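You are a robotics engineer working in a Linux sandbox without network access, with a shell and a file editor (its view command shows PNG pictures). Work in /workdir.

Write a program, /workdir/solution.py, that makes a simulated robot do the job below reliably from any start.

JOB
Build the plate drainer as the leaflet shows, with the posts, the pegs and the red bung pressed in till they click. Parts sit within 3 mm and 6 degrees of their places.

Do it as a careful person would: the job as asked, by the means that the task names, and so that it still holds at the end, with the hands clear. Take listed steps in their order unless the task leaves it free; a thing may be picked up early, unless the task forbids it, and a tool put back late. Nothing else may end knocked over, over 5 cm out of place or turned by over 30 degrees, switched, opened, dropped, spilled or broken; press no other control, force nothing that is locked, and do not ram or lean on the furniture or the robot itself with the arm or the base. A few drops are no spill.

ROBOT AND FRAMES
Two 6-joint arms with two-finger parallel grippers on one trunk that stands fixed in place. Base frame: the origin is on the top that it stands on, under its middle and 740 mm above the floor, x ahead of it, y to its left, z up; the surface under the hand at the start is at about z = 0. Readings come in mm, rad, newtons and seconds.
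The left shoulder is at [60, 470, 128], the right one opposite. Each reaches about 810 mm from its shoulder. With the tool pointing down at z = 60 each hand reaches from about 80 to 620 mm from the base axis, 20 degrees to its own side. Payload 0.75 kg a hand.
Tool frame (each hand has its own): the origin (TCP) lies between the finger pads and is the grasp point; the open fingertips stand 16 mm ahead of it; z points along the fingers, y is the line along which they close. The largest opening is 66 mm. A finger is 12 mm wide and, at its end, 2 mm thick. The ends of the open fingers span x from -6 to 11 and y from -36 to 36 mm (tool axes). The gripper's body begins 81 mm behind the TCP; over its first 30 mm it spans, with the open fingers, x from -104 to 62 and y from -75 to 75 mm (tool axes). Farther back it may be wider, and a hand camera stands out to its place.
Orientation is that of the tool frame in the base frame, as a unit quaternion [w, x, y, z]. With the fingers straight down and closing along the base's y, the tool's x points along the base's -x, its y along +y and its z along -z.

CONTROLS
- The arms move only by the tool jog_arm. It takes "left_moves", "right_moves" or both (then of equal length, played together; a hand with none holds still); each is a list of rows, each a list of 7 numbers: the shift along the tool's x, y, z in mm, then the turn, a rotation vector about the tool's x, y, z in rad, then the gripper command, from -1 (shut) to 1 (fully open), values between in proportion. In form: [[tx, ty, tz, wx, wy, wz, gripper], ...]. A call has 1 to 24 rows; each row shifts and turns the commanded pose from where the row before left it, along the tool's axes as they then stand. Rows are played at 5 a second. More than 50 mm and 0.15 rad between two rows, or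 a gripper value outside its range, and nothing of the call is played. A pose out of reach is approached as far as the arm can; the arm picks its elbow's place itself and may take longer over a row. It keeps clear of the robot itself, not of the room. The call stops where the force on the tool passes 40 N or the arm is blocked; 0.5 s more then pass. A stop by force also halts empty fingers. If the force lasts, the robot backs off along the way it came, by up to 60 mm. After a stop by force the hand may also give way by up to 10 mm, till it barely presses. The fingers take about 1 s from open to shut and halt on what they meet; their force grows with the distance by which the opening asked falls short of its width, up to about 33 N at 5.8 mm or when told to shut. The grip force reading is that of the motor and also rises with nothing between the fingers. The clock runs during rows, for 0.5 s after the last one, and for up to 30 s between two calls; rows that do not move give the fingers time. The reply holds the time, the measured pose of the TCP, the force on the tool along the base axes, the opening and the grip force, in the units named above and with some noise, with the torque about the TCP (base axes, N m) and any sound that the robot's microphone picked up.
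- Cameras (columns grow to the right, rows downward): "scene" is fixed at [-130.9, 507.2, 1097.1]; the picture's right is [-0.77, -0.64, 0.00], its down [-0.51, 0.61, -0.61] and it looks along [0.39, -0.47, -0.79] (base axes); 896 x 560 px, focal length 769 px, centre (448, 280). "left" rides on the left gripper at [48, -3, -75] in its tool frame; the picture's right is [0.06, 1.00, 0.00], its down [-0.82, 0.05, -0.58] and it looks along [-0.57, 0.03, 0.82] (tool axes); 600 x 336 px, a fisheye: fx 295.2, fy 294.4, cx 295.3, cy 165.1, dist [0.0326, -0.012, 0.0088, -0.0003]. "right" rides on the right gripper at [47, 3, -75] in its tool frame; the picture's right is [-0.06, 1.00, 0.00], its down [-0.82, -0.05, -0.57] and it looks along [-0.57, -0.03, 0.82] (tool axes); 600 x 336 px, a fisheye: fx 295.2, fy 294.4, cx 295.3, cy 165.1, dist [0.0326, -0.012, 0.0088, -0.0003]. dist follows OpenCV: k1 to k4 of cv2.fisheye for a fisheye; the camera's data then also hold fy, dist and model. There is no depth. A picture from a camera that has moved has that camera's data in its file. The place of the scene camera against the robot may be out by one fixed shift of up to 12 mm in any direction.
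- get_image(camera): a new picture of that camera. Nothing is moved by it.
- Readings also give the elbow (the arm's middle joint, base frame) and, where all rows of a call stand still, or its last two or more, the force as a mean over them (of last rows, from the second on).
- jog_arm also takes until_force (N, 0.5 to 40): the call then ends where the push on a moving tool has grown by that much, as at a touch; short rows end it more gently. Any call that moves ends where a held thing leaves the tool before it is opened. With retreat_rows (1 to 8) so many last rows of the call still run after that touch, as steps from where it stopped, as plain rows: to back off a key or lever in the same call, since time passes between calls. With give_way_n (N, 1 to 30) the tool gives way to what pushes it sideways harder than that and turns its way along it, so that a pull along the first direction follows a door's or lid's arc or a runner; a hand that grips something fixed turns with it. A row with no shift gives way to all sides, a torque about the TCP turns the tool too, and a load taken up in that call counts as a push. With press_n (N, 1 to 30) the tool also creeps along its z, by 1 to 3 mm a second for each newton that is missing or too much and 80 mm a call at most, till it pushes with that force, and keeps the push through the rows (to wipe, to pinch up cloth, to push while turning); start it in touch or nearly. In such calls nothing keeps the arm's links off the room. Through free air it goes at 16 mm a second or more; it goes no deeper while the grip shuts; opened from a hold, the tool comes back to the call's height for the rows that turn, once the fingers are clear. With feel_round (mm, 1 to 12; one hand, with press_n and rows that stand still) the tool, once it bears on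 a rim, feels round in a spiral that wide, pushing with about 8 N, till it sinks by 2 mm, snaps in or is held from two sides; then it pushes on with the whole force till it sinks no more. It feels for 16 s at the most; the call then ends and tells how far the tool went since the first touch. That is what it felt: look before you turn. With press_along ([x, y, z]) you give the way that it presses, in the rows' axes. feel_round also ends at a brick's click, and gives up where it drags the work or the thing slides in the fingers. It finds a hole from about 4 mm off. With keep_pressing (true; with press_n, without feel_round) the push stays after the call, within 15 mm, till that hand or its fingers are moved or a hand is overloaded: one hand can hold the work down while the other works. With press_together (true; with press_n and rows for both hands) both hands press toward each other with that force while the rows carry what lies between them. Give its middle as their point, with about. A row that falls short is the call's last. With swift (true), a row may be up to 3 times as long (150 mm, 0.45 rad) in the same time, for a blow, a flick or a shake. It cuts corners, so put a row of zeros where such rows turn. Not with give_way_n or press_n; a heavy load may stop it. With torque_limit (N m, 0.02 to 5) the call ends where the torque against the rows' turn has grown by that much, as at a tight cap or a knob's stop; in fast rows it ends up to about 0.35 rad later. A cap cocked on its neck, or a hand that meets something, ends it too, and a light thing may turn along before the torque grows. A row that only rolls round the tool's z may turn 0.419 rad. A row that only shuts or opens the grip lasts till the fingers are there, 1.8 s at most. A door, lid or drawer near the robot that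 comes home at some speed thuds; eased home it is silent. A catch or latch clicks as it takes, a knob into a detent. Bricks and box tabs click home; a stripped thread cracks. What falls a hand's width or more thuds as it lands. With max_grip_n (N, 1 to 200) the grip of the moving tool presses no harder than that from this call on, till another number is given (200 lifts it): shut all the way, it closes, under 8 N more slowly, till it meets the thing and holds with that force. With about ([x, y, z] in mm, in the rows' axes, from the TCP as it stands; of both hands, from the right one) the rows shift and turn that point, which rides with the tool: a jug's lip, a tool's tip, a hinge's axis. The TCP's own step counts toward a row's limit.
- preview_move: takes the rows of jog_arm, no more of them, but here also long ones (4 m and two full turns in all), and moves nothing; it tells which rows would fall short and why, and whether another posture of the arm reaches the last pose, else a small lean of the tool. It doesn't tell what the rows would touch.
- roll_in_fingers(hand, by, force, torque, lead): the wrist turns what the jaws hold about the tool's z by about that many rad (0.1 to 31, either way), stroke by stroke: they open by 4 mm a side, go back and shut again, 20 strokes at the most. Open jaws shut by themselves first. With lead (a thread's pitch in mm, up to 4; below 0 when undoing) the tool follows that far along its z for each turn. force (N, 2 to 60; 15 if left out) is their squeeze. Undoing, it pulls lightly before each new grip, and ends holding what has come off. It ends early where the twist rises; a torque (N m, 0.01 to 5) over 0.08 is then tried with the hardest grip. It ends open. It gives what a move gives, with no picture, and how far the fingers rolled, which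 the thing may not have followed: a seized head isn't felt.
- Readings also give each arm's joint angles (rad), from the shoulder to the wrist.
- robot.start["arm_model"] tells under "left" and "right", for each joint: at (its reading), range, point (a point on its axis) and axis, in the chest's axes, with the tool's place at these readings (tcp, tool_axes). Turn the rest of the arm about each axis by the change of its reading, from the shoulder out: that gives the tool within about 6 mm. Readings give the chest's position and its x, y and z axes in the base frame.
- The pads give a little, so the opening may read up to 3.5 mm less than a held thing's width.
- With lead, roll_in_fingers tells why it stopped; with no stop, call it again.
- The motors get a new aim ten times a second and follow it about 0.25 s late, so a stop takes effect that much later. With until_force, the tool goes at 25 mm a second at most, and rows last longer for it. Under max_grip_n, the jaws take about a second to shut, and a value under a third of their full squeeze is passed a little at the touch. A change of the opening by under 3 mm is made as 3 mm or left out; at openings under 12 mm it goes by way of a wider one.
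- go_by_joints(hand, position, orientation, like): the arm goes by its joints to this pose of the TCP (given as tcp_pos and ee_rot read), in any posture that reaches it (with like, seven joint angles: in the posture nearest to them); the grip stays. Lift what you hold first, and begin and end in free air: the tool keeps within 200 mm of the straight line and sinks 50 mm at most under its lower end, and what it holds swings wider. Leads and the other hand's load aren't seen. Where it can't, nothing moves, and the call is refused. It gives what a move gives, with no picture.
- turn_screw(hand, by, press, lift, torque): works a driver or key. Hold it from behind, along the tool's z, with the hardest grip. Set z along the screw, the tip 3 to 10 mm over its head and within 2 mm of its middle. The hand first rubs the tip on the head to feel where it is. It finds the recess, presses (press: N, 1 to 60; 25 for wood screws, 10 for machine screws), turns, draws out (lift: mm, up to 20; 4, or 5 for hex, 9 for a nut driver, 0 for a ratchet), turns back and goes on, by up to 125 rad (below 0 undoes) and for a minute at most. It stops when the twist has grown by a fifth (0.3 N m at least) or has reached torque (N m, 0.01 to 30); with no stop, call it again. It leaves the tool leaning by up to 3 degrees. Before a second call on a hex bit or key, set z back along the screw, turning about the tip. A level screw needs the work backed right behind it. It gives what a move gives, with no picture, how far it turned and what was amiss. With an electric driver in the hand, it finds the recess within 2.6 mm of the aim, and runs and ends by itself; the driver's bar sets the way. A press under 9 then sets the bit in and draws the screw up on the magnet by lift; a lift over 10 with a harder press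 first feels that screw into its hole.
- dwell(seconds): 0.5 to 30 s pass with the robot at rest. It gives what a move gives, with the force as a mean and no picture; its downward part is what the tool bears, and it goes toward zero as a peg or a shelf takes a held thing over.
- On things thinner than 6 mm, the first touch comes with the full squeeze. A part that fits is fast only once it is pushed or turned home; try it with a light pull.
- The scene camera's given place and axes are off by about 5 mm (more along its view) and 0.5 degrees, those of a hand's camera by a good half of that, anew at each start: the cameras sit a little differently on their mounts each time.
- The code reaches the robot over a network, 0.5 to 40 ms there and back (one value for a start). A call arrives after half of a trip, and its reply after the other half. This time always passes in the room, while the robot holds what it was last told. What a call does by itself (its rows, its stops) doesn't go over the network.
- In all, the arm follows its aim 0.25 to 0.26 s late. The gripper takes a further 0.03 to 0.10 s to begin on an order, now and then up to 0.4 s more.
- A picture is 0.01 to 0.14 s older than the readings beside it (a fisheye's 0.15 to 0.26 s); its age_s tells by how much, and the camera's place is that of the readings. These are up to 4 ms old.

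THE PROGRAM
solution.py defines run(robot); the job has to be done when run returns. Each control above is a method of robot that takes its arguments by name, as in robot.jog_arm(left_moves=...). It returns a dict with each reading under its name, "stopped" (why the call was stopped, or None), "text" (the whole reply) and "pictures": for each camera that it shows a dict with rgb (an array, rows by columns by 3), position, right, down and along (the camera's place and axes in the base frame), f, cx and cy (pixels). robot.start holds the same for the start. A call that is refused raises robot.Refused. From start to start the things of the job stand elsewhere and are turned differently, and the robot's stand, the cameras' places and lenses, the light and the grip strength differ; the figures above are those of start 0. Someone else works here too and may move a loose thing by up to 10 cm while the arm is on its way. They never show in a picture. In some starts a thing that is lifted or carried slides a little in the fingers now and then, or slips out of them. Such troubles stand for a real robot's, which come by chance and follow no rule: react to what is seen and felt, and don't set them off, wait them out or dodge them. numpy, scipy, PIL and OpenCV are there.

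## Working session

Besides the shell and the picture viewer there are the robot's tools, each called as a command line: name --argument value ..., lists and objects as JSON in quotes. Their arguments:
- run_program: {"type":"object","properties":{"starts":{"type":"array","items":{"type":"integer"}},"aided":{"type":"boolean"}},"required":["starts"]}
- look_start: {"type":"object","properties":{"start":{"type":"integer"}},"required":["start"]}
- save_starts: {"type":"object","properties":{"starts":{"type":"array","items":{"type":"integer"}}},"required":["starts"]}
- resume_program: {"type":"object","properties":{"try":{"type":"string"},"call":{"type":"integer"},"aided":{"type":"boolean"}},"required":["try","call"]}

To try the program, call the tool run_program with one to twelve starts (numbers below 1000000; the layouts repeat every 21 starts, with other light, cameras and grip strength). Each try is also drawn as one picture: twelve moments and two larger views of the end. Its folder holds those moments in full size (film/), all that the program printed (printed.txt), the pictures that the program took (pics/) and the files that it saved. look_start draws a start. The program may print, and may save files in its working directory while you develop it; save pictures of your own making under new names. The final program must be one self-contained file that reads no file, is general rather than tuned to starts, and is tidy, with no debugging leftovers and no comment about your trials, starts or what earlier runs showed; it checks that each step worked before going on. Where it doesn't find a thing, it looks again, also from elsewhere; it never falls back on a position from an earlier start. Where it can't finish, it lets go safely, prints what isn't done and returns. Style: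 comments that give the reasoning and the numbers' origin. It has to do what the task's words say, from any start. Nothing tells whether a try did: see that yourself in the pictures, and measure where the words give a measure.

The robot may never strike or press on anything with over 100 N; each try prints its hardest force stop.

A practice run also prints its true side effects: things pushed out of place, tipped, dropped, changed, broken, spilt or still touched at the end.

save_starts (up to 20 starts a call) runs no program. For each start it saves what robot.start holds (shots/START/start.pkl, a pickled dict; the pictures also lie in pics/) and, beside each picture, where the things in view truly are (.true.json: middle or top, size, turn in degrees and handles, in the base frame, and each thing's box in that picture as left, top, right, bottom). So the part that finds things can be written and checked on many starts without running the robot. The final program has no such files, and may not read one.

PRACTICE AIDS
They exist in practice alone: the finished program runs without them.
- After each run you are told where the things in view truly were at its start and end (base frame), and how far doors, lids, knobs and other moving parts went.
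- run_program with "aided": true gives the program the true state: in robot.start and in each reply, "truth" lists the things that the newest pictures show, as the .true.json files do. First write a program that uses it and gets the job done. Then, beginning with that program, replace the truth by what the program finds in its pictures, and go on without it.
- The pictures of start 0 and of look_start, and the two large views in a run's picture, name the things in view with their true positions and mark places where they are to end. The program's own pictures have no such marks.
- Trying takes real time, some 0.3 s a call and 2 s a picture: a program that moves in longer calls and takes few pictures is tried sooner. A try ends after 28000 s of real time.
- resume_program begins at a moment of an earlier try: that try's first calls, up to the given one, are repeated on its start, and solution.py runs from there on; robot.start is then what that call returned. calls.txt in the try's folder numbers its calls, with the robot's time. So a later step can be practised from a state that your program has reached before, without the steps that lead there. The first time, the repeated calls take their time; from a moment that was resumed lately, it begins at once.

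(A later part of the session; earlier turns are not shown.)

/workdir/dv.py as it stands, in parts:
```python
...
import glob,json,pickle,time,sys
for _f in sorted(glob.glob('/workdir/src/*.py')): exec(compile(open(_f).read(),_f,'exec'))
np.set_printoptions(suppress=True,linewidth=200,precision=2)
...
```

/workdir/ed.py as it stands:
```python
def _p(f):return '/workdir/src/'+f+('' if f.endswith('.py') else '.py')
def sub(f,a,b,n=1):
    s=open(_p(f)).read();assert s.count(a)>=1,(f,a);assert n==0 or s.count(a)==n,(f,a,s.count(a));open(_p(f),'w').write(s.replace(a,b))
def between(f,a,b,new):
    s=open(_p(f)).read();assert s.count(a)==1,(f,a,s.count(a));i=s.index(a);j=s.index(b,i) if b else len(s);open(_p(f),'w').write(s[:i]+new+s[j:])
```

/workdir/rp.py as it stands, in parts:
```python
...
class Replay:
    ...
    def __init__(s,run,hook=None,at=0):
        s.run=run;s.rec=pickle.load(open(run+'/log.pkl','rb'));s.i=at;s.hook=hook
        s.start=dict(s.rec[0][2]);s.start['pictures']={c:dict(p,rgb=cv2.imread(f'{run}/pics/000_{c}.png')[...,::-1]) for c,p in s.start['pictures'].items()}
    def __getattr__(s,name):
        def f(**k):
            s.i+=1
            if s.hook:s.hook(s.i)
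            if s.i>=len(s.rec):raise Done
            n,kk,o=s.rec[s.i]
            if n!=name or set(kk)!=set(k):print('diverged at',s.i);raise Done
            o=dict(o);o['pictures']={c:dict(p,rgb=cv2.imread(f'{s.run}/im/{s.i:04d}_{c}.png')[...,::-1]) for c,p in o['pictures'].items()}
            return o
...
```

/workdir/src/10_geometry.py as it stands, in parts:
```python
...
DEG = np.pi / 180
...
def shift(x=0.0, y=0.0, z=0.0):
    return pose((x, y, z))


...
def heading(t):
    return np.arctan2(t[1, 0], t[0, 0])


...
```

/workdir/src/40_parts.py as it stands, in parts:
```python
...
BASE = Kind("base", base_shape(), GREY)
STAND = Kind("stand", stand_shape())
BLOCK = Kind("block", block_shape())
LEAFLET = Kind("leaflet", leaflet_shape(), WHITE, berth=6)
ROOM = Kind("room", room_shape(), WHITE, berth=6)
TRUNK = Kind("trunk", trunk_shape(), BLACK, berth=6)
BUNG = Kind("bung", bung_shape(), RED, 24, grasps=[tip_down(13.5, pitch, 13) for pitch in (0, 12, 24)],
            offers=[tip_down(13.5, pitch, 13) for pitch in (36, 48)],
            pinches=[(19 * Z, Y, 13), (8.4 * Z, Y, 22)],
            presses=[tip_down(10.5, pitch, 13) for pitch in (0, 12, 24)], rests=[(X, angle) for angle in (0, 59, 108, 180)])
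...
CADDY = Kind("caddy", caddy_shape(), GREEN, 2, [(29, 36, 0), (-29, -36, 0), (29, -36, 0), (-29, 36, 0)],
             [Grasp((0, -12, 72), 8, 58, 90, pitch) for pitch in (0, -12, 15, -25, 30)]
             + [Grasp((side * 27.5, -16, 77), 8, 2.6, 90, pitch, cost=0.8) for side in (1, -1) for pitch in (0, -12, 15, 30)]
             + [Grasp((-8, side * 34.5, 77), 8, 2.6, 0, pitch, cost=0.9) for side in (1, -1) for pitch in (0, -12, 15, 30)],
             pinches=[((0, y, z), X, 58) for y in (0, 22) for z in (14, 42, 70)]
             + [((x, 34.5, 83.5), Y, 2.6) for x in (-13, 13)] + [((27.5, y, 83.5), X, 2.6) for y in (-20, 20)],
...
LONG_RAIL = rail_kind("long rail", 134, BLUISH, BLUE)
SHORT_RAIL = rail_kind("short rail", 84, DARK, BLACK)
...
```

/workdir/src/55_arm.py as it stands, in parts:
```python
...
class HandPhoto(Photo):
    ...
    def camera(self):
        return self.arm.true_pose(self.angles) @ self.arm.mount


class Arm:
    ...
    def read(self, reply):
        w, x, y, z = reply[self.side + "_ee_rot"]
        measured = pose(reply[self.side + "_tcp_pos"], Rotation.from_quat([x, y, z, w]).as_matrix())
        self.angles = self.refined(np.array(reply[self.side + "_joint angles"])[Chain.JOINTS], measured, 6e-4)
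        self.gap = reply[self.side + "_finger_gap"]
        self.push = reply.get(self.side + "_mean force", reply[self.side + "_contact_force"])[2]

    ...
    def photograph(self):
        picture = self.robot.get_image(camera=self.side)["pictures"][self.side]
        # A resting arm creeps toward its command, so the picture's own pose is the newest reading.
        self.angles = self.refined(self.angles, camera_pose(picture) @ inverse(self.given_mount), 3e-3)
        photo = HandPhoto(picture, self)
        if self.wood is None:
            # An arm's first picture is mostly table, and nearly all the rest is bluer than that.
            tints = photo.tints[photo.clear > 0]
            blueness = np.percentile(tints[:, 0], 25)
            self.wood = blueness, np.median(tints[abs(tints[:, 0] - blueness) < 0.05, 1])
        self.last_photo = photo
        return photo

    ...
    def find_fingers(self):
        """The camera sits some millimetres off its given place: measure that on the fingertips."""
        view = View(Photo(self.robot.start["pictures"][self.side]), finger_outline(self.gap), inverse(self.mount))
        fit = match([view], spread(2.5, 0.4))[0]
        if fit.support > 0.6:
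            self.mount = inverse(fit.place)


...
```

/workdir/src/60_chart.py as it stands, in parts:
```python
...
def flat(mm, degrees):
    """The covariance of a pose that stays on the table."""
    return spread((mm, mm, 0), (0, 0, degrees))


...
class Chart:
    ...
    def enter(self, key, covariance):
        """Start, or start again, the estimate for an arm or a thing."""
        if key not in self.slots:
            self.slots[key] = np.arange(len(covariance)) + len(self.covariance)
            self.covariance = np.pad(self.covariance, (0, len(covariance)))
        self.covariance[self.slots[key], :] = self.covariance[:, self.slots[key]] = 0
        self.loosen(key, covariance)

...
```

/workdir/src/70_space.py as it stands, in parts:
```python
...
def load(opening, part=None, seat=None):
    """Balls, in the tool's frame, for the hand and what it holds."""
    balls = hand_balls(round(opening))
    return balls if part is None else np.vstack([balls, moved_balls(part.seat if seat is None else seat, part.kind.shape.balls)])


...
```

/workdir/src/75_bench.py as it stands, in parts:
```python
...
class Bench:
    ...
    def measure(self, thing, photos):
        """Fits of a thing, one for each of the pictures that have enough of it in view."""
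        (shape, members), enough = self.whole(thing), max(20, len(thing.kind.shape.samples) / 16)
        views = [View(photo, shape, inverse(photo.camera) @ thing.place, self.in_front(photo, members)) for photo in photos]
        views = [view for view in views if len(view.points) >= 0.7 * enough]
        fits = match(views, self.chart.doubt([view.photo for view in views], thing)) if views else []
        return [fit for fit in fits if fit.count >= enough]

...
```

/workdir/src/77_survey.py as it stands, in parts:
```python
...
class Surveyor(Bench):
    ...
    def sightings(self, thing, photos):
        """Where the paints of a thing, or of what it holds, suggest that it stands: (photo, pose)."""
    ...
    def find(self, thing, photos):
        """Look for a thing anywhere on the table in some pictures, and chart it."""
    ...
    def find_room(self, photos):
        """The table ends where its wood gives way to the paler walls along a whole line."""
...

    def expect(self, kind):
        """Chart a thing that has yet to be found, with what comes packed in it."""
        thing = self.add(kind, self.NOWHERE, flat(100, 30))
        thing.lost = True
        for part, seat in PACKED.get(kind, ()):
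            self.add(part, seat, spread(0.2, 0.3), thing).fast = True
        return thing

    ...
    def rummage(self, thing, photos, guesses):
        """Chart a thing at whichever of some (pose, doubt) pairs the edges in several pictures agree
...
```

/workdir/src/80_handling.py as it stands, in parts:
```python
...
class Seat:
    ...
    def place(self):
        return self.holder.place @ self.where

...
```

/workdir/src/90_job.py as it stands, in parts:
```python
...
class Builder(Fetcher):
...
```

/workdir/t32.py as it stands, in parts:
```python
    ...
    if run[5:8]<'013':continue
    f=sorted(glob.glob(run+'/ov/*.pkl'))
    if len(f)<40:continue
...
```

```bash
cd /workdir && cat src/32_match.py src/60_chart.py; cat ov.py; grep -n leaflet runs/018_start87/trace.txt runs/022_start3/trace.txt runs/023_start93/trace.txt runs/023_start92/trace.txt | cut -c1-150
```

```text
# ---------------------------------------------------------------------------------------------
# Matching a shape to the edges in one or more pictures. One picture leaves some directions
# open, in which a stray edge is easily taken for the right one; a second picture rules that out.
# ---------------------------------------------------------------------------------------------

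class View:
    """A shape as it should show in a picture: at a guessed pose, maybe behind other (shape, pose) pairs."""

    def __init__(self, photo, shape, guess, others=()):
        self.photo, self.shape, self.guess, self.others = photo, shape, guess, others
        self.points, self.pixels, self.normals, self.cues = photo.edges(shape, guess, others)

    def scorer(self, margin):
        """A function that tells, for many nudges at once, how near each of some points comes to an edge."""
        photo, some = self.photo, np.random.default_rng(0).permutation(len(self.points))[:160]
        cues, directions = self.cues[some], np.round(np.arctan2(*self.normals[some, ::-1].T) * 6 / np.pi).astype(int) % 12
        low, high = np.clip([self.pixels.min(0) - margin, self.pixels.max(0) + margin], 0, photo.size).astype(int) // 2
        layers = {cue: photo.edge_layers(low, high, cue) for cue in set(cues)}
        pairs, which = np.unique(np.c_[cues, directions], axis=0, return_inverse=True)
        clear = photo.clear[::2, ::2][low[1]:high[1], low[0]:high[0]]
        maps = {blur: np.array([photo.nearness(layers[cue][i], blur) for cue, i in pairs]) * clear for blur in (1, 2, 3)}

        def nearness(nudges, blur):
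            turns = self.guess[:3, :3] @ Rotation.from_rotvec(nudges[:, 3:]).as_matrix()
            rows, columns = photo.cells(turns, moved(self.guess, nudges[:, :3]), self.points[some], 2, low, high)
            return maps[blur][which.ravel(), rows, columns]

        return nearness


class Fit:
    """A view's shape near a pose, with the edges within `reach` px of its points."""

    def __init__(self, view, place, reach):
        self.photo, self.start, self.step = view.photo, place, np.zeros(6)
        points, pixels, normals, cues = self.photo.edges(view.shape, place, view.others)
        self.count, self.rows = len(points), np.einsum("ni,nij->nj", normals, self.photo.slopes(place, points))
        self.where, self.clear = self.photo.crossings(pixels, normals, cues, reach)
        # Shade on a rounded edge shifts it by some 0.3 mm, which from close by is a pixel or more.
        self.shade = 0.3 * self.photo.focal[0] / np.linalg.norm(moved(place, points), axis=1)
        self.astray = six_of(inverse(view.guess) @ place)
        self.support = self.information = self.pull = None

    def pair(self, width):
        """Give each point the clearest edge within about `width` px, and sum up what these tell."""
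        miss = self.where - (self.rows @ self.step)[:, None]
        weights = self.clear * np.exp(-0.5 * (miss / np.hypot(width, self.shade)[:, None]) ** 2)
        best = np.arange(self.count), weights.argmax(1)
        # Neighbouring points share their errors, so each counts as good to 1.1 px only.
        weighed = self.rows.T * weights[best] / (max(1.1, width) ** 2 + 2 * self.shade ** 2)
        self.information, self.pull = weighed @ self.rows, weighed @ self.where[best]
        self.support = weights[best].sum() / max(self.count, 1)

    @property
    def place(self):
        return self.start @ nudge(self.step)

    @property
    def merit(self):
        """Log odds against chance, which gives a support of up to 0.35. Some six points count as one."""
        return 0.38 * self.count * (self.support - 0.35)


def settle(views, hold, nudges, reach):
    """Pull a shape onto the edges near it in all views, held by the inverse covariance of the guesses."""
    places = [view.guess @ nudge(six) for view, six in zip(views, nudges.reshape(-1, 6))]
    for span in (reach, 3.0, 2.5):
        fits = [Fit(view, place, span) for view, place in zip(views, places)]
        for width in np.geomspace(span * 0.6, max(0.6, span / 6), 6):
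            for fit in fits:
                fit.pair(width)
            pull = np.concatenate([fit.pull for fit in fits]) - hold @ np.concatenate([fit.astray for fit in fits])
            steps = np.linalg.solve(block_diag(*(fit.information for fit in fits)) + hold, pull)
            for fit, step in zip(fits, steps.reshape(-1, 6)):
                fit.step = step
        places = [fit.place for fit in fits]
    return fits


def match(views, doubt):
    """One fit for each view; `doubt` is the joint covariance of the guesses. If these are
    too unsure for the nearest edges to be trusted, random poses are scored first."""
    root, hold, still = np.linalg.cholesky(doubt), np.linalg.inv(doubt), np.zeros(len(doubt))
    slopes = block_diag(*(view.photo.slopes(view.guess, view.points).reshape(-1, 6) for view in views)) @ root
    sizes, ways = np.linalg.eigh(2 * slopes.T @ slopes / len(slopes))
    # The independent ways to err that matter, and by how many px each moves the shape.
    sizes, ways = np.sqrt(sizes[sizes > 0.25]), root @ ways[:, sizes > 0.25]
    if not (sizes > 2.5).any():
        return settle(views, hold, still, 6.0)
    scorers = [view.scorer(4 * np.linalg.norm(sizes) + 24) for view in views]

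    def scores(draws, blur):
        nearness = [scorer(nudges, blur) for scorer, nudges in zip(scorers, np.hsplit(draws @ ways.T, len(views)))]
        return np.hstack(nearness).mean(1) - 0.002 * dots(draws, draws)

    def odds(fits):
        # The guess is mostly right, but things do get knocked: its errors have long tails.
        astray = np.concatenate([fit.astray + fit.step for fit in fits])
        return sum(fit.merit for fit in fits) - 6 * np.log1p(astray @ hold @ astray / 6)

    best = climb(1.2 * np.random.default_rng(0).normal(size=(4000, len(sizes))), scores, sizes,
                 [(3, 0, 7.5, 25), (3, 4.0, 7.5, 15), (2, 2.5, 5, 8), (1, 1.5, 2.5, 5), (1, 0.8, 2.5, 3)])
    return max((settle(views, hold, nudges, 5.0) for nudges in [still, *best @ ways.T]), key=odds)

# ---------------------------------------------------------------------------------------------
# The chart: one Kalman filter for the errors of both arms and the places of all things.
# ---------------------------------------------------------------------------------------------

def flat(mm, degrees):
    """The covariance of a pose that stays on the table."""
    return spread((mm, mm, 0), (0, 0, degrees))


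class Thing:
    """Its seat is its pose in the frame of what holds it: a hand, another thing or the table.

    A thing that is fast sits in its holder with so little play that the two are seen as one.
    """

    def __init__(self, kind, seat, holder=None):
        self.kind, self.seat, self.holder = kind, seat, holder
        self.lost = self.fast = self.taken = False

    @property
    def place(self):
        return self.seat if self.holder is None else self.holder.place @ self.seat

    @property
    def root(self):
        return self.holder.root if isinstance(self.holder, Thing) else self


class Chart:
    # What the model of an arm leaves unexplained in one picture, taken at the wrist.
    ARM_NOISE = carry(shift(z=-100)) @ spread(0.3, 0.08) @ carry(shift(z=-100)).T

    def __init__(self, arms):
        self.slots, self.covariance = {}, np.zeros((0, 0))
        for arm in arms:
            self.enter(arm, np.diag(arm.ERRORS ** 2))

    def enter(self, key, covariance):
        """Start, or start again, the estimate for an arm or a thing."""
        if key not in self.slots:
            self.slots[key] = np.arange(len(covariance)) + len(self.covariance)
            self.covariance = np.pad(self.covariance, (0, len(covariance)))
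        self.covariance[self.slots[key], :] = self.covariance[:, self.slots[key]] = 0
        self.loosen(key, covariance)

    def loosen(self, key, covariance):
        self.covariance[np.ix_(self.slots[key], self.slots[key])] += covariance

    def expect(self, photo, thing):
        """A thing's pose in the camera's frame, its slopes by the state, and the arms' own noise."""
        view = inverse(photo.camera) @ thing.place
        slopes, noise = np.zeros((6, len(self.covariance))), np.zeros((6, 6))
        link, within = thing, np.eye(4)
        while isinstance(link, Thing):
            slopes[:, self.slots[link]] = carry(inverse(within))
            link, within = link.holder, link.seat @ within
        # A hand's camera sees what that hand holds whatever the arm's errors are.
        if link is not photo.arm:
            hands = [(photo.arm, photo.angles, -carry(inverse(photo.arm.mount @ view)))]
            hands += [(link, link.angles, carry(inverse(within)))] if link else []
            for arm, angles, lever in hands:
                slopes[:, self.slots[arm]] = lever @ arm.error_slopes(angles)
                noise += lever @ self.ARM_NOISE @ lever.T
        return view, slopes, noise + spread(0.02, 0.01)

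    def doubt(self, photos, thing):
        """The joint covariance of the poses at which a thing should show in some pictures."""
        places, slopes, noises = zip(*(self.expect(photo, thing) for photo in photos))
        own = [noise + self.bias(thing.kind.shape, place) for noise, place in zip(noises, places)]
        return np.vstack(slopes) @ self.covariance @ np.vstack(slopes).T + block_diag(*own)

    def apply(self, step):
        for key, slot in self.slots.items():
            if isinstance(key, Thing):
                key.seat = key.seat @ nudge(step[slot])
            else:
                key.errors = key.errors + step[slot]

    @staticmethod
    def bias(shape, place):
        """The error of a fit that no number of edge points averages out.

        Blur and shade make a thing seem some 0.4 mm larger or smaller all round, and so nearer
        or farther, or make one side seem so, which reads as a lean toward the camera.
        """
        sight = inverse(place)[:3, 3] - shape.middle
        share, along = 0.4 / shape.radius, np.outer(unit(sight), unit(sight))
        bias, lever = spread(0.1, 0.03), carry(shift(*shape.middle))
        bias[:3, :3] += share ** 2 * np.outer(sight, sight)
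        bias[3:, 3:] += (1.5 * share) ** 2 * (np.eye(3) - along)
        return lever @ bias @ lever.T

    def absorb(self, thing, fit):
        """Update the chart by a fit. Returns False, changing nothing, if the two can't be squared."""
        error = np.linalg.inv(fit.information + np.linalg.inv(spread(300, 200))) + self.bias(thing.kind.shape, fit.place)
        before = {key: dict(vars(key)) for key in self.slots}
        step = np.zeros(len(self.covariance))
        for _ in range(3):
            view, slopes, noise = self.expect(fit.photo, thing)
            news = six_of(inverse(view) @ fit.place) + slopes @ step
            trust = np.linalg.inv(slopes @ self.covariance @ slopes.T + noise + error)
            gain = self.covariance @ slopes.T @ trust
            change = gain @ news - step
            self.apply(change)
            step += change
            if abs(slopes @ change)[:3].max() < 1.5:
                break
        if news @ trust @ news > 60:
            for key, values in before.items():
                vars(key).update(values)
            return False
        self.covariance = self.covariance - np.einsum("ik,kj", gain, slopes @ self.covariance)
        self.covariance = (self.covariance + self.covariance.T) / 2
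        return True


"""ov.py RUN n1 n2 ... : overlays of the chart on the run's pictures. n may be n:x0,y0,x1,y1"""
from dv import *
KINDS={k.name:k for k in list(globals().values()) if isinstance(k,Kind)}
def loadov(run,n,log=None):
    log=log or pickle.load(open(run+'/log.pkl','rb'));d=pickle.load(open(f'{run}/ov/{n:04d}.pkl','rb'))
    c=dict(log[n][2]['pictures'][d['side']]);c['rgb']=cv2.imread(f"{run}/im/{n:04d}_{d['side']}.png")[...,::-1]
    ph=Photo(c);ph.clear=cv2.imdecode(d['clear'],0);ph.cam=d['cam'];ph.number=n
    return ph,[(KINDS[k],p,s) for k,p,s in d['things']]
def show(run,n,crop=None,w=900,draw=True,log=None):
    ph,T=loadov(run,n,log);crop=crop or (0,0,600,336);s=w/(crop[2]-crop[0])
    im=cv2.resize((255*(np.clip(ph.rgb,0,255)/255)**.75).astype(np.uint8),None,fx=s,fy=s,interpolation=cv2.INTER_CUBIC)[...,::-1].copy()
    items=[(k.shape,inverse(ph.cam)@p) for k,p,_ in T]
    for (k,p,on),it in zip(T,items):
        if not(on and draw):continue
        _,px,nn,_=ph.edges(*it,[x for x in items if x is not it])
        for a,b in zip(px,nn):
            a=(a+.5)*s-.5;t=b[::-1]*(1,-1)*max(1,s*.4);cv2.line(im,tuple(((a-t)*16).astype(int)),tuple(((a+t)*16).astype(int)),(0,255,0) if k.name in('base','stand','block') else (255,0,255),1,cv2.LINE_AA,4)
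    im=im[int(crop[1]*s):int(crop[3]*s),int(crop[0]*s):int(crop[2]*s)].copy();cv2.putText(im,f'{run[5:]} {n}',(3,16),0,.55,(0,255,255),1);return im
if __name__=='__main__':
    ims=[];crop=None;w=800;cols=2;draw=True
    for a in sys.argv[1:]:
        if a.startswith('runs'):run=a.rstrip('/');log=pickle.load(open(run+'/log.pkl','rb'))
        elif a.startswith('c='):crop=tuple(map(int,a[2:].split(','))) if a[2:] else None
        elif a.startswith('w='):w=int(a[2:]);cols=1800//w
        elif a.startswith('d='):draw=a=='d=1'
        else:ims.append(show(run,int(a),crop,w,draw,log))
    tile(ims,'a',cols)
runs/018_start87/trace.txt:18:> find leaflet  #23 t=26.9 cpu=4
runs/018_start87/trace.txt:19:   [7] r leaflet n=42 s=0.79 [-3.2 -1.3 -3.5] [-0.2  0.1  0.1] 
runs/018_start87/trace.txt:20:   [11] r leaflet n=63 s=0.83 [ -1.7  -4.2 -11. ] [-0.6  0.6  0.3] 
runs/018_start87/trace.txt:21:   [16] l leaflet n=32 s=0.53 [ 0.3 -0.   0.4] [ 0.1  0.  -0.1] 
runs/018_start87/trace.txt:22:   [20] l leaflet n=62 s=0.71 [ 1.5 -1.1 -1.8] [-0.3  0.1 -0.1] 
runs/018_start87/trace.txt:24:> find leaflet  #23 t=26.9 cpu=5
runs/018_start87/trace.txt:25:   [7] r leaflet n=81 s=0.72 [-7.3 -1.1  1.2] [0.  0.1 0. ] 
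runs/018_start87/trace.txt:26:   [9] r leaflet n=20 s=0.83 [-0.6 -0.1 -0.2] [-0.  0.  0.] 
runs/018_start87/trace.txt:27:   [11] r leaflet n=30 s=0.85 [ 0.3 -0.5  0.4] [-0.1 -0.   0.2] 
runs/018_start87/trace.txt:28:   [18] l leaflet n=44 s=0.71 [ 0.7 -0.2  0.3] [-0.  -0.   0.2] 
runs/018_start87/trace.txt:29:   [22] l leaflet n=49 s=0.55 [-0.2  0.  -0.1] [ 0.  0. -0.] 
runs/022_start3/trace.txt:18:> find leaflet  #23 t=27.2 cpu=4
runs/022_start3/trace.txt:19:   [7] r leaflet n=37 s=0.90 [1.1 1.9 0.7] [ 0.1  0.  -0.1] 
runs/022_start3/trace.txt:20:   [16] l leaflet n=26 s=0.87 [ 1.1 -1.8  0.6] [ 0.1  0.  -0.2] 
runs/022_start3/trace.txt:21:   [18] l leaflet n=85 s=0.73 [-1.2 -1.5  0.1] [-0.   0.1 -0.1] 
runs/022_start3/trace.txt:22:   [20] l leaflet n=60 s=0.68 [-1.  -2.3 -3.1] [-0.4  0.2 -0. ] 
runs/022_start3/trace.txt:24:> find leaflet  #23 t=27.2 cpu=5
runs/022_start3/trace.txt:25:   [7] r leaflet n=81 s=0.73 [-3.5 -0.8  2.1] [-0.  -0.1  0. ] 
runs/022_start3/trace.txt:26:   [11] r leaflet n=29 s=0.93 [ 0.  -0.2  0. ] [-0.  -0.   0.1] 
runs/022_start3/trace.txt:27:   [18] l leaflet n=37 s=0.72 [-0.6 -0.  -0.3] [0. 0. 0.] 
runs/022_start3/trace.txt:28:   [22] l leaflet n=50 s=0.56 [-0.9 -0.  -0.3] [ 0.   0.1 -0.1] 
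runs/023_start93/trace.txt:18:> find leaflet  #23 t=27.4 cpu=5
runs/023_start93/trace.txt:19:   [7] r leaflet n=39 s=0.85 [-1.   0.7  0.6] [ 0.  0. -0.] 
runs/023_start93/trace.txt:20:   [11] r leaflet n=63 s=0.89 [ 0.8 -0.3  0.3] [ 0.  0. -0.] 
runs/023_start93/trace.txt:21:   [16] l leaflet n=28 s=0.70 [0.4 1.  0.8] [ 0.1  0.  -0.1] 
runs/023_start93/trace.txt:22:   [20] l leaflet n=94 s=0.65 [-3.6 -1.5  0.4] [-0.  -0.   0.2] 
runs/023_start93/trace.txt:24:> find leaflet  #23 t=27.4 cpu=6
runs/023_start93/trace.txt:25:   [5] r leaflet n=56 s=0.75 [2.2 3.4 0.7] [ 0.1 -0.1 -0.1] 
runs/023_start93/trace.txt:26:   [9] r leaflet n=20 s=0.92 [-0.3  0.  -0.1] [-0.  0. -0.] 
runs/023_start93/trace.txt:27:   [11] r leaflet n=30 s=0.95 [ 0.2 -0.1  0.2] [-0.  -0.   0.1] 
runs/023_start93/trace.txt:28:   [18] l leaflet n=51 s=0.72 [ 0.4 -0.7  0.3] [-0.  -0.   0.1] 
runs/023_start93/trace.txt:29:   [22] l leaflet n=55 s=0.51 [-0.6  0.1 -0.3] [ 0.  0. -0.] 
runs/023_start92/trace.txt:19:> find leaflet  #23 t=27.1 cpu=4
runs/023_start92/trace.txt:20:   [5] r leaflet n=64 s=0.82 [3.4 0.7 0.1] [-0. -0. -0.] 
runs/023_start92/trace.txt:21:   [7] r leaflet n=120 s=0.76 [-1.4  1.2  1. ] [ 0. -0. -0.] 
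runs/023_start92/trace.txt:22:   [9] r leaflet n=30 s=0.90 [-0.6  0.5 -0.4] [-0.   0.1 -0. ] 
runs/023_start92/trace.txt:23:   [11] r leaflet n=25 s=0.98 [-0. -0. -0.] [-0.  0.  0.] 
runs/023_start92/trace.txt:24:   [16] l leaflet n=33 s=0.20 [ 2.6 -0.   1.4] [ 0.  -0.2 -0.1] REJECTED
runs/023_start92/trace.txt:25:   [18] l leaflet n=80 s=0.53 [-0.7 -0.3  1.4] [-0.  -0.1 -0.1] 
runs/023_start92/trace.txt:26:   [22] l leaflet n=55 s=0.60 [-0.  -0.2  0.1] [ 0.   0.  -0.1] 
runs/023_start92/trace.txt:28:> find leaflet  #23 t=27.1 cpu=5
runs/023_start92/trace.txt:29:   [7] r leaflet n=26 s=0.78 [0.8 2.6 0.8] [ 0.   0.  -0.1] 
runs/023_start92/trace.txt:30:   [16] l leaflet n=23 s=0.73 [0.8 2.1 0.6] [ 0.1  0.  -0.2] 
runs/023_start92/trace.txt:31:   [18] l leaflet n=78 s=0.71 [-0.7 -1.1  0.5] [-0.   0.  -0.1] 
runs/023_start92/trace.txt:32:   [20] l leaflet n=55 s=0.73 [ 0.6 -1.7 -2.4] [-0.3  0.1 -0.1] 
```

```bash
cd /workdir && python3 ov.py w=600 runs/023_start93 5 7 9 11 18 22 runs/022_start3 7 18 22
```

```text
(no output)
```

View /workdir/v/a.png

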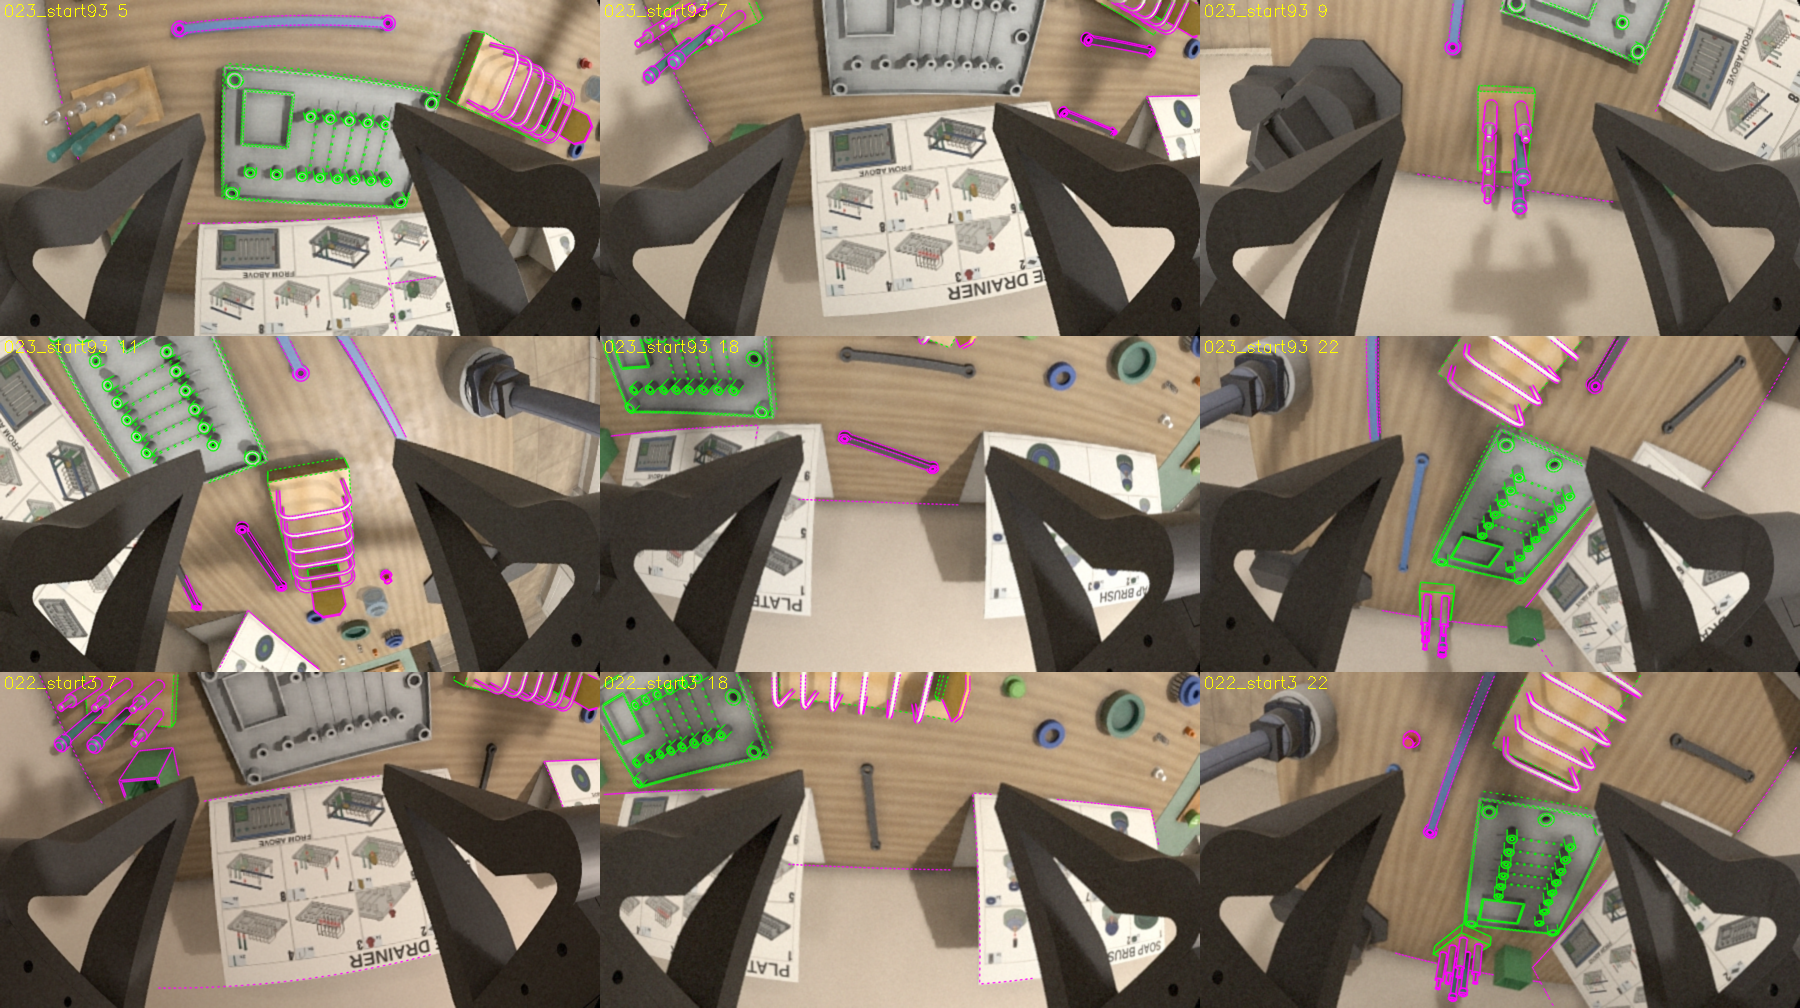

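```bash
cd /workdir && cat > t33.py <<'EOF'
"""t33.py RUN.. : the survey's finds on recorded overviews"""
import sys,os,pickle,time,glob
ns={'__name__':'sol'};exec(''.join(open(f).read() for f in sorted(glob.glob('/workdir/src/*.py'))),ns);globals().update({k:v for k,v in ns.items() if not k.startswith('__')})
np.set_printoptions(suppress=True,linewidth=200,precision=1)
class Stub:
    def __init__(s,run):
        s.run=run;s.log=pickle.load(open(run+'/log.pkl','rb'));s.start=dict(s.log[0][2]);s.start['pictures']={c:dict(p,rgb=cv2.imread(f'{run}/pics/000_{c}.png')[...,::-1]) for c,p in s.start['pictures'].items()}
    def get_image(s,camera):
        o=dict(s.log[s.i][2]);o['pictures']={c:dict(p,rgb=cv2.imread(f'{s.run}/im/{s.i:04d}_{c}.png')[...,::-1]) for c,p in o['pictures'].items()};return o
def load_run(run):
    R=Stub(run);B=Builder(R);photos=[]
    for a in B.arms:a.find_fingers()
    for i,(n,k,o) in enumerate(R.log):
        if n=='jog_arm':
            for a in B.arms:a.read(o)
        if n=='get_image':
            R.i=i;photos.append(getattr(B,k['camera']).photograph());photos[-1].n=i
            if len(photos)==10:break
    return B,photos
def final(run):
    f=sorted(glob.glob(run+'/ov/*.pkl'));return pickle.load(open(f[min(len(f)-1,38)],'rb'))['things']
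if __name__=='__main__':
  V='-v' in sys.argv
  for run in [a for a in sys.argv[1:] if a[0]!='-']:
    B,photos=load_run(run);t0=time.process_time();base=B.expect(BASE);B.find(base,photos);B.find_room(photos);T=final(run);out=[]
    for kind in (LEAFLET, LEAFLET, STAND, BLOCK, CADDY, BUNG, LONG_RAIL, LONG_RAIL, SHORT_RAIL, SHORT_RAIL):
        t=B.expect(kind)
        if V and kind is LEAFLET:
            for ph,p in B.sightings(t,photos):
                t.seat=p;B.chart.enter(t,flat(8,5))
                print('  sight',ph.n,p[:2,3],round(heading(p)/DEG),[((ph.camera@f.place)[:2,3],f.count,round(f.support,2)) for f in B.measure(t,[ph])])
        B.find(t,photos)
    for t in B.things:
        if t.holder is None and t.kind not in(TRUNK,ROOM):
            d=min([np.linalg.norm(p[:2,3]-t.place[:2,3]) for k,p,_ in T if k==t.kind.name]+[999])
            if t.lost:out.append(t.kind.name+' LOST')
            elif t.kind is LEAFLET:out.append(str(t.place[:2,3].round().astype(int)))
            elif d>15:out.append(f'{t.kind.name} OFF {d:.0f}')
    print(run[5:],int(run.split('start')[1])%21,*out,f'cpu {time.process_time()-t0:.0f}',flush=True)
EOF
python3 t33.py -v runs/023_start93 runs/022_start3 runs/018_start87
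```

```text
  sight 18 [ 547.9 -167. ] 0 [(array([ 548.4, -175.5]), 100, np.float64(0.7))]
  sight 18 [540.2 512.4] 1 [(array([544.1, 519.3]), 94, np.float64(0.74))]
  sight 11 [537.7 519.4] 1 [(array([544.4, 519.3]), 63, np.float64(0.89))]
  sight 18 [539.8 541.5] -1 [(array([544.6, 519.7]), 94, np.float64(0.74))]
  sight 20 [533.8 512.3] 1 [(array([540.2, 504.7]), 97, np.float64(0.67))]
  sight 18 [540.7 482.1] 1 [(array([543.7, 518.7]), 94, np.float64(0.74))]
  sight 18 [ 548.6 -167.4] 1 [(array([ 549.2, -176.4]), 100, np.float64(0.69))]
  sight 22 [ 541.7 -166.3] 1 [(array([ 547.9, -168.6]), 67, np.float64(0.59))]
  sight 5 [ 547.1 -215.3] 0 [(array([ 551.3, -212.3]), 65, np.float64(0.63))]
  sight 7 [ 545.3 -299.8] 1 [(array([ 547.7, -293.1]), 89, np.float64(0.77))]
  sight 5 [ 546.2 -279.2] -1 [(array([ 551.5, -287.7]), 56, np.float64(0.79))]
  sight 22 [ 541.3 -137.3] -1 [(array([ 547.6, -148.2]), 75, np.float64(0.45))]
023_start93 9 [546 518] [ 550 -291] bung OFF 418 cpu 19
  sight 11 [525.4 520.2] 1 [(array([532.8, 516.8]), 65, np.float64(0.89))]
  sight 20 [256.8 990.1] -1 [(array([249.4, 990.9]), 22, np.float64(0.18))]
  sight 18 [527.2 510.3] 0 [(array([532.5, 514.6]), 85, np.float64(0.73))]
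  sight 11 [523.3 558.5] 0 [(array([531.5, 561.3]), 59, np.float64(0.74))]
  sight 20 [256.8 950.8] -3 [(array([254.5, 951.1]), 40, np.float64(0.14))]
  sight 11 [548.7 495.4] -9 [(array([532.6, 515.8]), 65, np.float64(0.89))]
  sight 20 [259.  953.8] -2 [(array([255.2, 954.4]), 40, np.float64(0.14))]
  sight 20 [220.1 511.5] 5 [(array([216.1, 508. ]), 104, np.float64(0.17))]
  sight 22 [ 531.9 -186.1] 3 [(array([ 540.2, -176.2]), 47, np.float64(0.78))]
  sight 5 [ 538.7 -288. ] -1 [(array([ 544.2, -291.8]), 60, np.float64(0.74))]
  sight 22 [ 538.6 -164.7] -3 [(array([ 540.4, -172.4]), 47, np.float64(0.73))]
  sight 22 [ -56.6 -290.4] 13 []
022_start3 3 [534 515] [ 542 -292] short rail LOST short rail LOST cpu 18
  sight 18 [523.9 504.9] 0 [(array([531.2, 512.1]), 90, np.float64(0.72))]
  sight 11 [511.  481.6] 1 [(array([515. , 488.3]), 59, np.float64(0.85))]
  sight 20 [523.1 512.2] -1 [(array([532.4, 510.2]), 62, np.float64(0.75))]
  sight 11 [510.  532.5] 2 [(array([514.8, 533.8]), 52, np.float64(0.71))]
  sight 5 [ 531.3 -294.3] -2 [(array([ 536.4, -299.5]), 58, np.float64(0.73))]
  sight 5 [ 529.  -240.1] 0 [(array([ 536.5, -239.7]), 58, np.float64(0.69))]
  sight 5 [ 535.5 -298.7] -1 [(array([ 540.8, -299.1]), 58, np.float64(0.73))]
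  sight 5 [ 536.1 -241.4] -2 [(array([ 541., -239.]), 62, np.float64(0.65))]
  sight 22 [ 530.8 -171.3] 1 [(array([ 536.7, -177.5]), 50, np.float64(0.67))]
  sight 5 [ 538.7 -268.8] 1 [(array([ 541. , -270.6]), 62, np.float64(0.64))]
  sight 20 [217.6 495.1] 3 [(array([217.3, 493.8]), 102, np.float64(0.14))]
  sight 20 [169.5 487.6] 12 [(array([165. , 481.5]), 82, np.float64(0.06))]
018_start87 3 [534 510] [ 541 -299] short rail LOST short rail LOST cpu 22
```

```bash
cd /workdir && cat > e.py <<'EOF'
from ed import *
sub('77_survey','''        for kind in (LEAFLET, LEAFLET, STAND, BLOCK, CADDY, BUNG, LONG_RAIL, LONG_RAIL, SHORT_RAIL, SHORT_RAIL):
''','''        self.find_leaflets(photos)
        for kind in (STAND, BLOCK, CADDY, BUNG, LONG_RAIL, LONG_RAIL, SHORT_RAIL, SHORT_RAIL):
''')
sub('77_survey','''    def expect(self, kind):
''','''    def find_leaflets(self, photos):
        """A leaflet's printed lines look like its side edges, so all the pictures together say where those are."""
        for leaflet in self.expect(LEAFLET), self.expect(LEAFLET):
            if self.find(leaflet, photos):
                self.rummage(leaflet, photos, [(leaflet.place @ shift(y=y), flat(8, 1)) for y in range(-150, 151, 25)])

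    def expect(self, kind):
''')
s=open('t33.py').read()
s=s.replace("for kind in (LEAFLET, LEAFLET, STAND","B.find_leaflets(photos)\n    for kind in () if '-l' in sys.argv else (STAND")
open('t33.py','w').write(s)
EOF
python3 e.py; R=$(ls -d runs/01[3578]* runs/02* | tr '\n' ' '); echo $R | wc -w; (timeout 570 python3 t33.py -l $(echo $R | cut -d' ' -f1-26) > /tmp/a.txt 2>&1 &); timeout 570 python3 t33.py -l $(echo $R | cut -d' ' -f27-) > /tmp/b.txt 2>&1; sleep 5; cat /tmp/a.txt /tmp/b.txt | sort -k2 -n
```

```text
52
                                ~~~~^^^^^^^^^^^^^^^^^^^^^
             ~~~~~~~~^^^^^
    B,photos=load_run(run);t0=time.process_time();base=B.expect(BASE);B.find(base,photos);B.find_room(photos);T=final(run);out=[]
    R=Stub(run);B=Builder(R);photos=[]
    s.run=run;s.log=pickle.load(open(run+'/log.pkl','rb'));s.start=dict(s.log[0][2]);s.start['pictures']={c:dict(p,rgb=cv2.imread(f'{run}/pics/000_{c}.png')[...,::-1]) for c,p in s.start['pictures'].items()}
  File "/workdir/t33.py", line 11, in load_run
  File "/workdir/t33.py", line 25, in <module>
  File "/workdir/t33.py", line 7, in __init__
018_start84 0 [532 518] [ 542 -168] cpu 15
FileNotFoundError: [Errno 2] No such file or directory: 'runs/013_start63/log.pkl'
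Traceback (most recent call last):
017_start85 1 [540 471] [ 547 -225] cpu 19
017_start86 2 [ 537 -193] [ 259 1022] cpu 13
021_start2 2 [ 537 -188] [ 258 1176] cpu 13
018_start87 3 [535 512] [ 538 -180] cpu 13
022_start3 3 [537 513] [ 542 -174] cpu 15
018_start88 4 [546 508] [ 546 -180] cpu 15
022_start4 4 [550 510] [ 550 -176] cpu 17
018_start89 5 [536 515] [ 538 -179] cpu 16
021_start5 5 [538 513] [ 541 -176] cpu 15
018_start90 6 [546 516] [ 543 -173] cpu 14
018_start91 7 [ 545 -176] [550 516] cpu 14
021_start7 7 base OFF 20 [ 540 -197] [552 494] cpu 20
023_start92 8 [ 543 -177] [543 510] cpu 17
023_start93 9 [544 519] [ 549 -167] cpu 16
023_start94 10 [ 549 -173] [547 515] cpu 18
021_start11 11 [541 528] [ 518 -198] cpu 18
023_start95 11 [537 524] [ 518 -204] cpu 15
021_start12 12 [ 536 -165] [534 520] cpu 17
022_start12 12 [541 510] [ 537 -175] cpu 19
023_start96 12 [ 540 -181] [543 515] cpu 23
021_start13 13 [538 513] [ 538 -173] cpu 16
023_start97 13 [ 541 -175] [545 511] cpu 15
023_start98 14 [ 540 -181] [548 510] cpu 19
023_start99 15 [541 584] [ 540 -180] cpu 16
022_start16 16 [550 496] [ 546 -189] cpu 17
```

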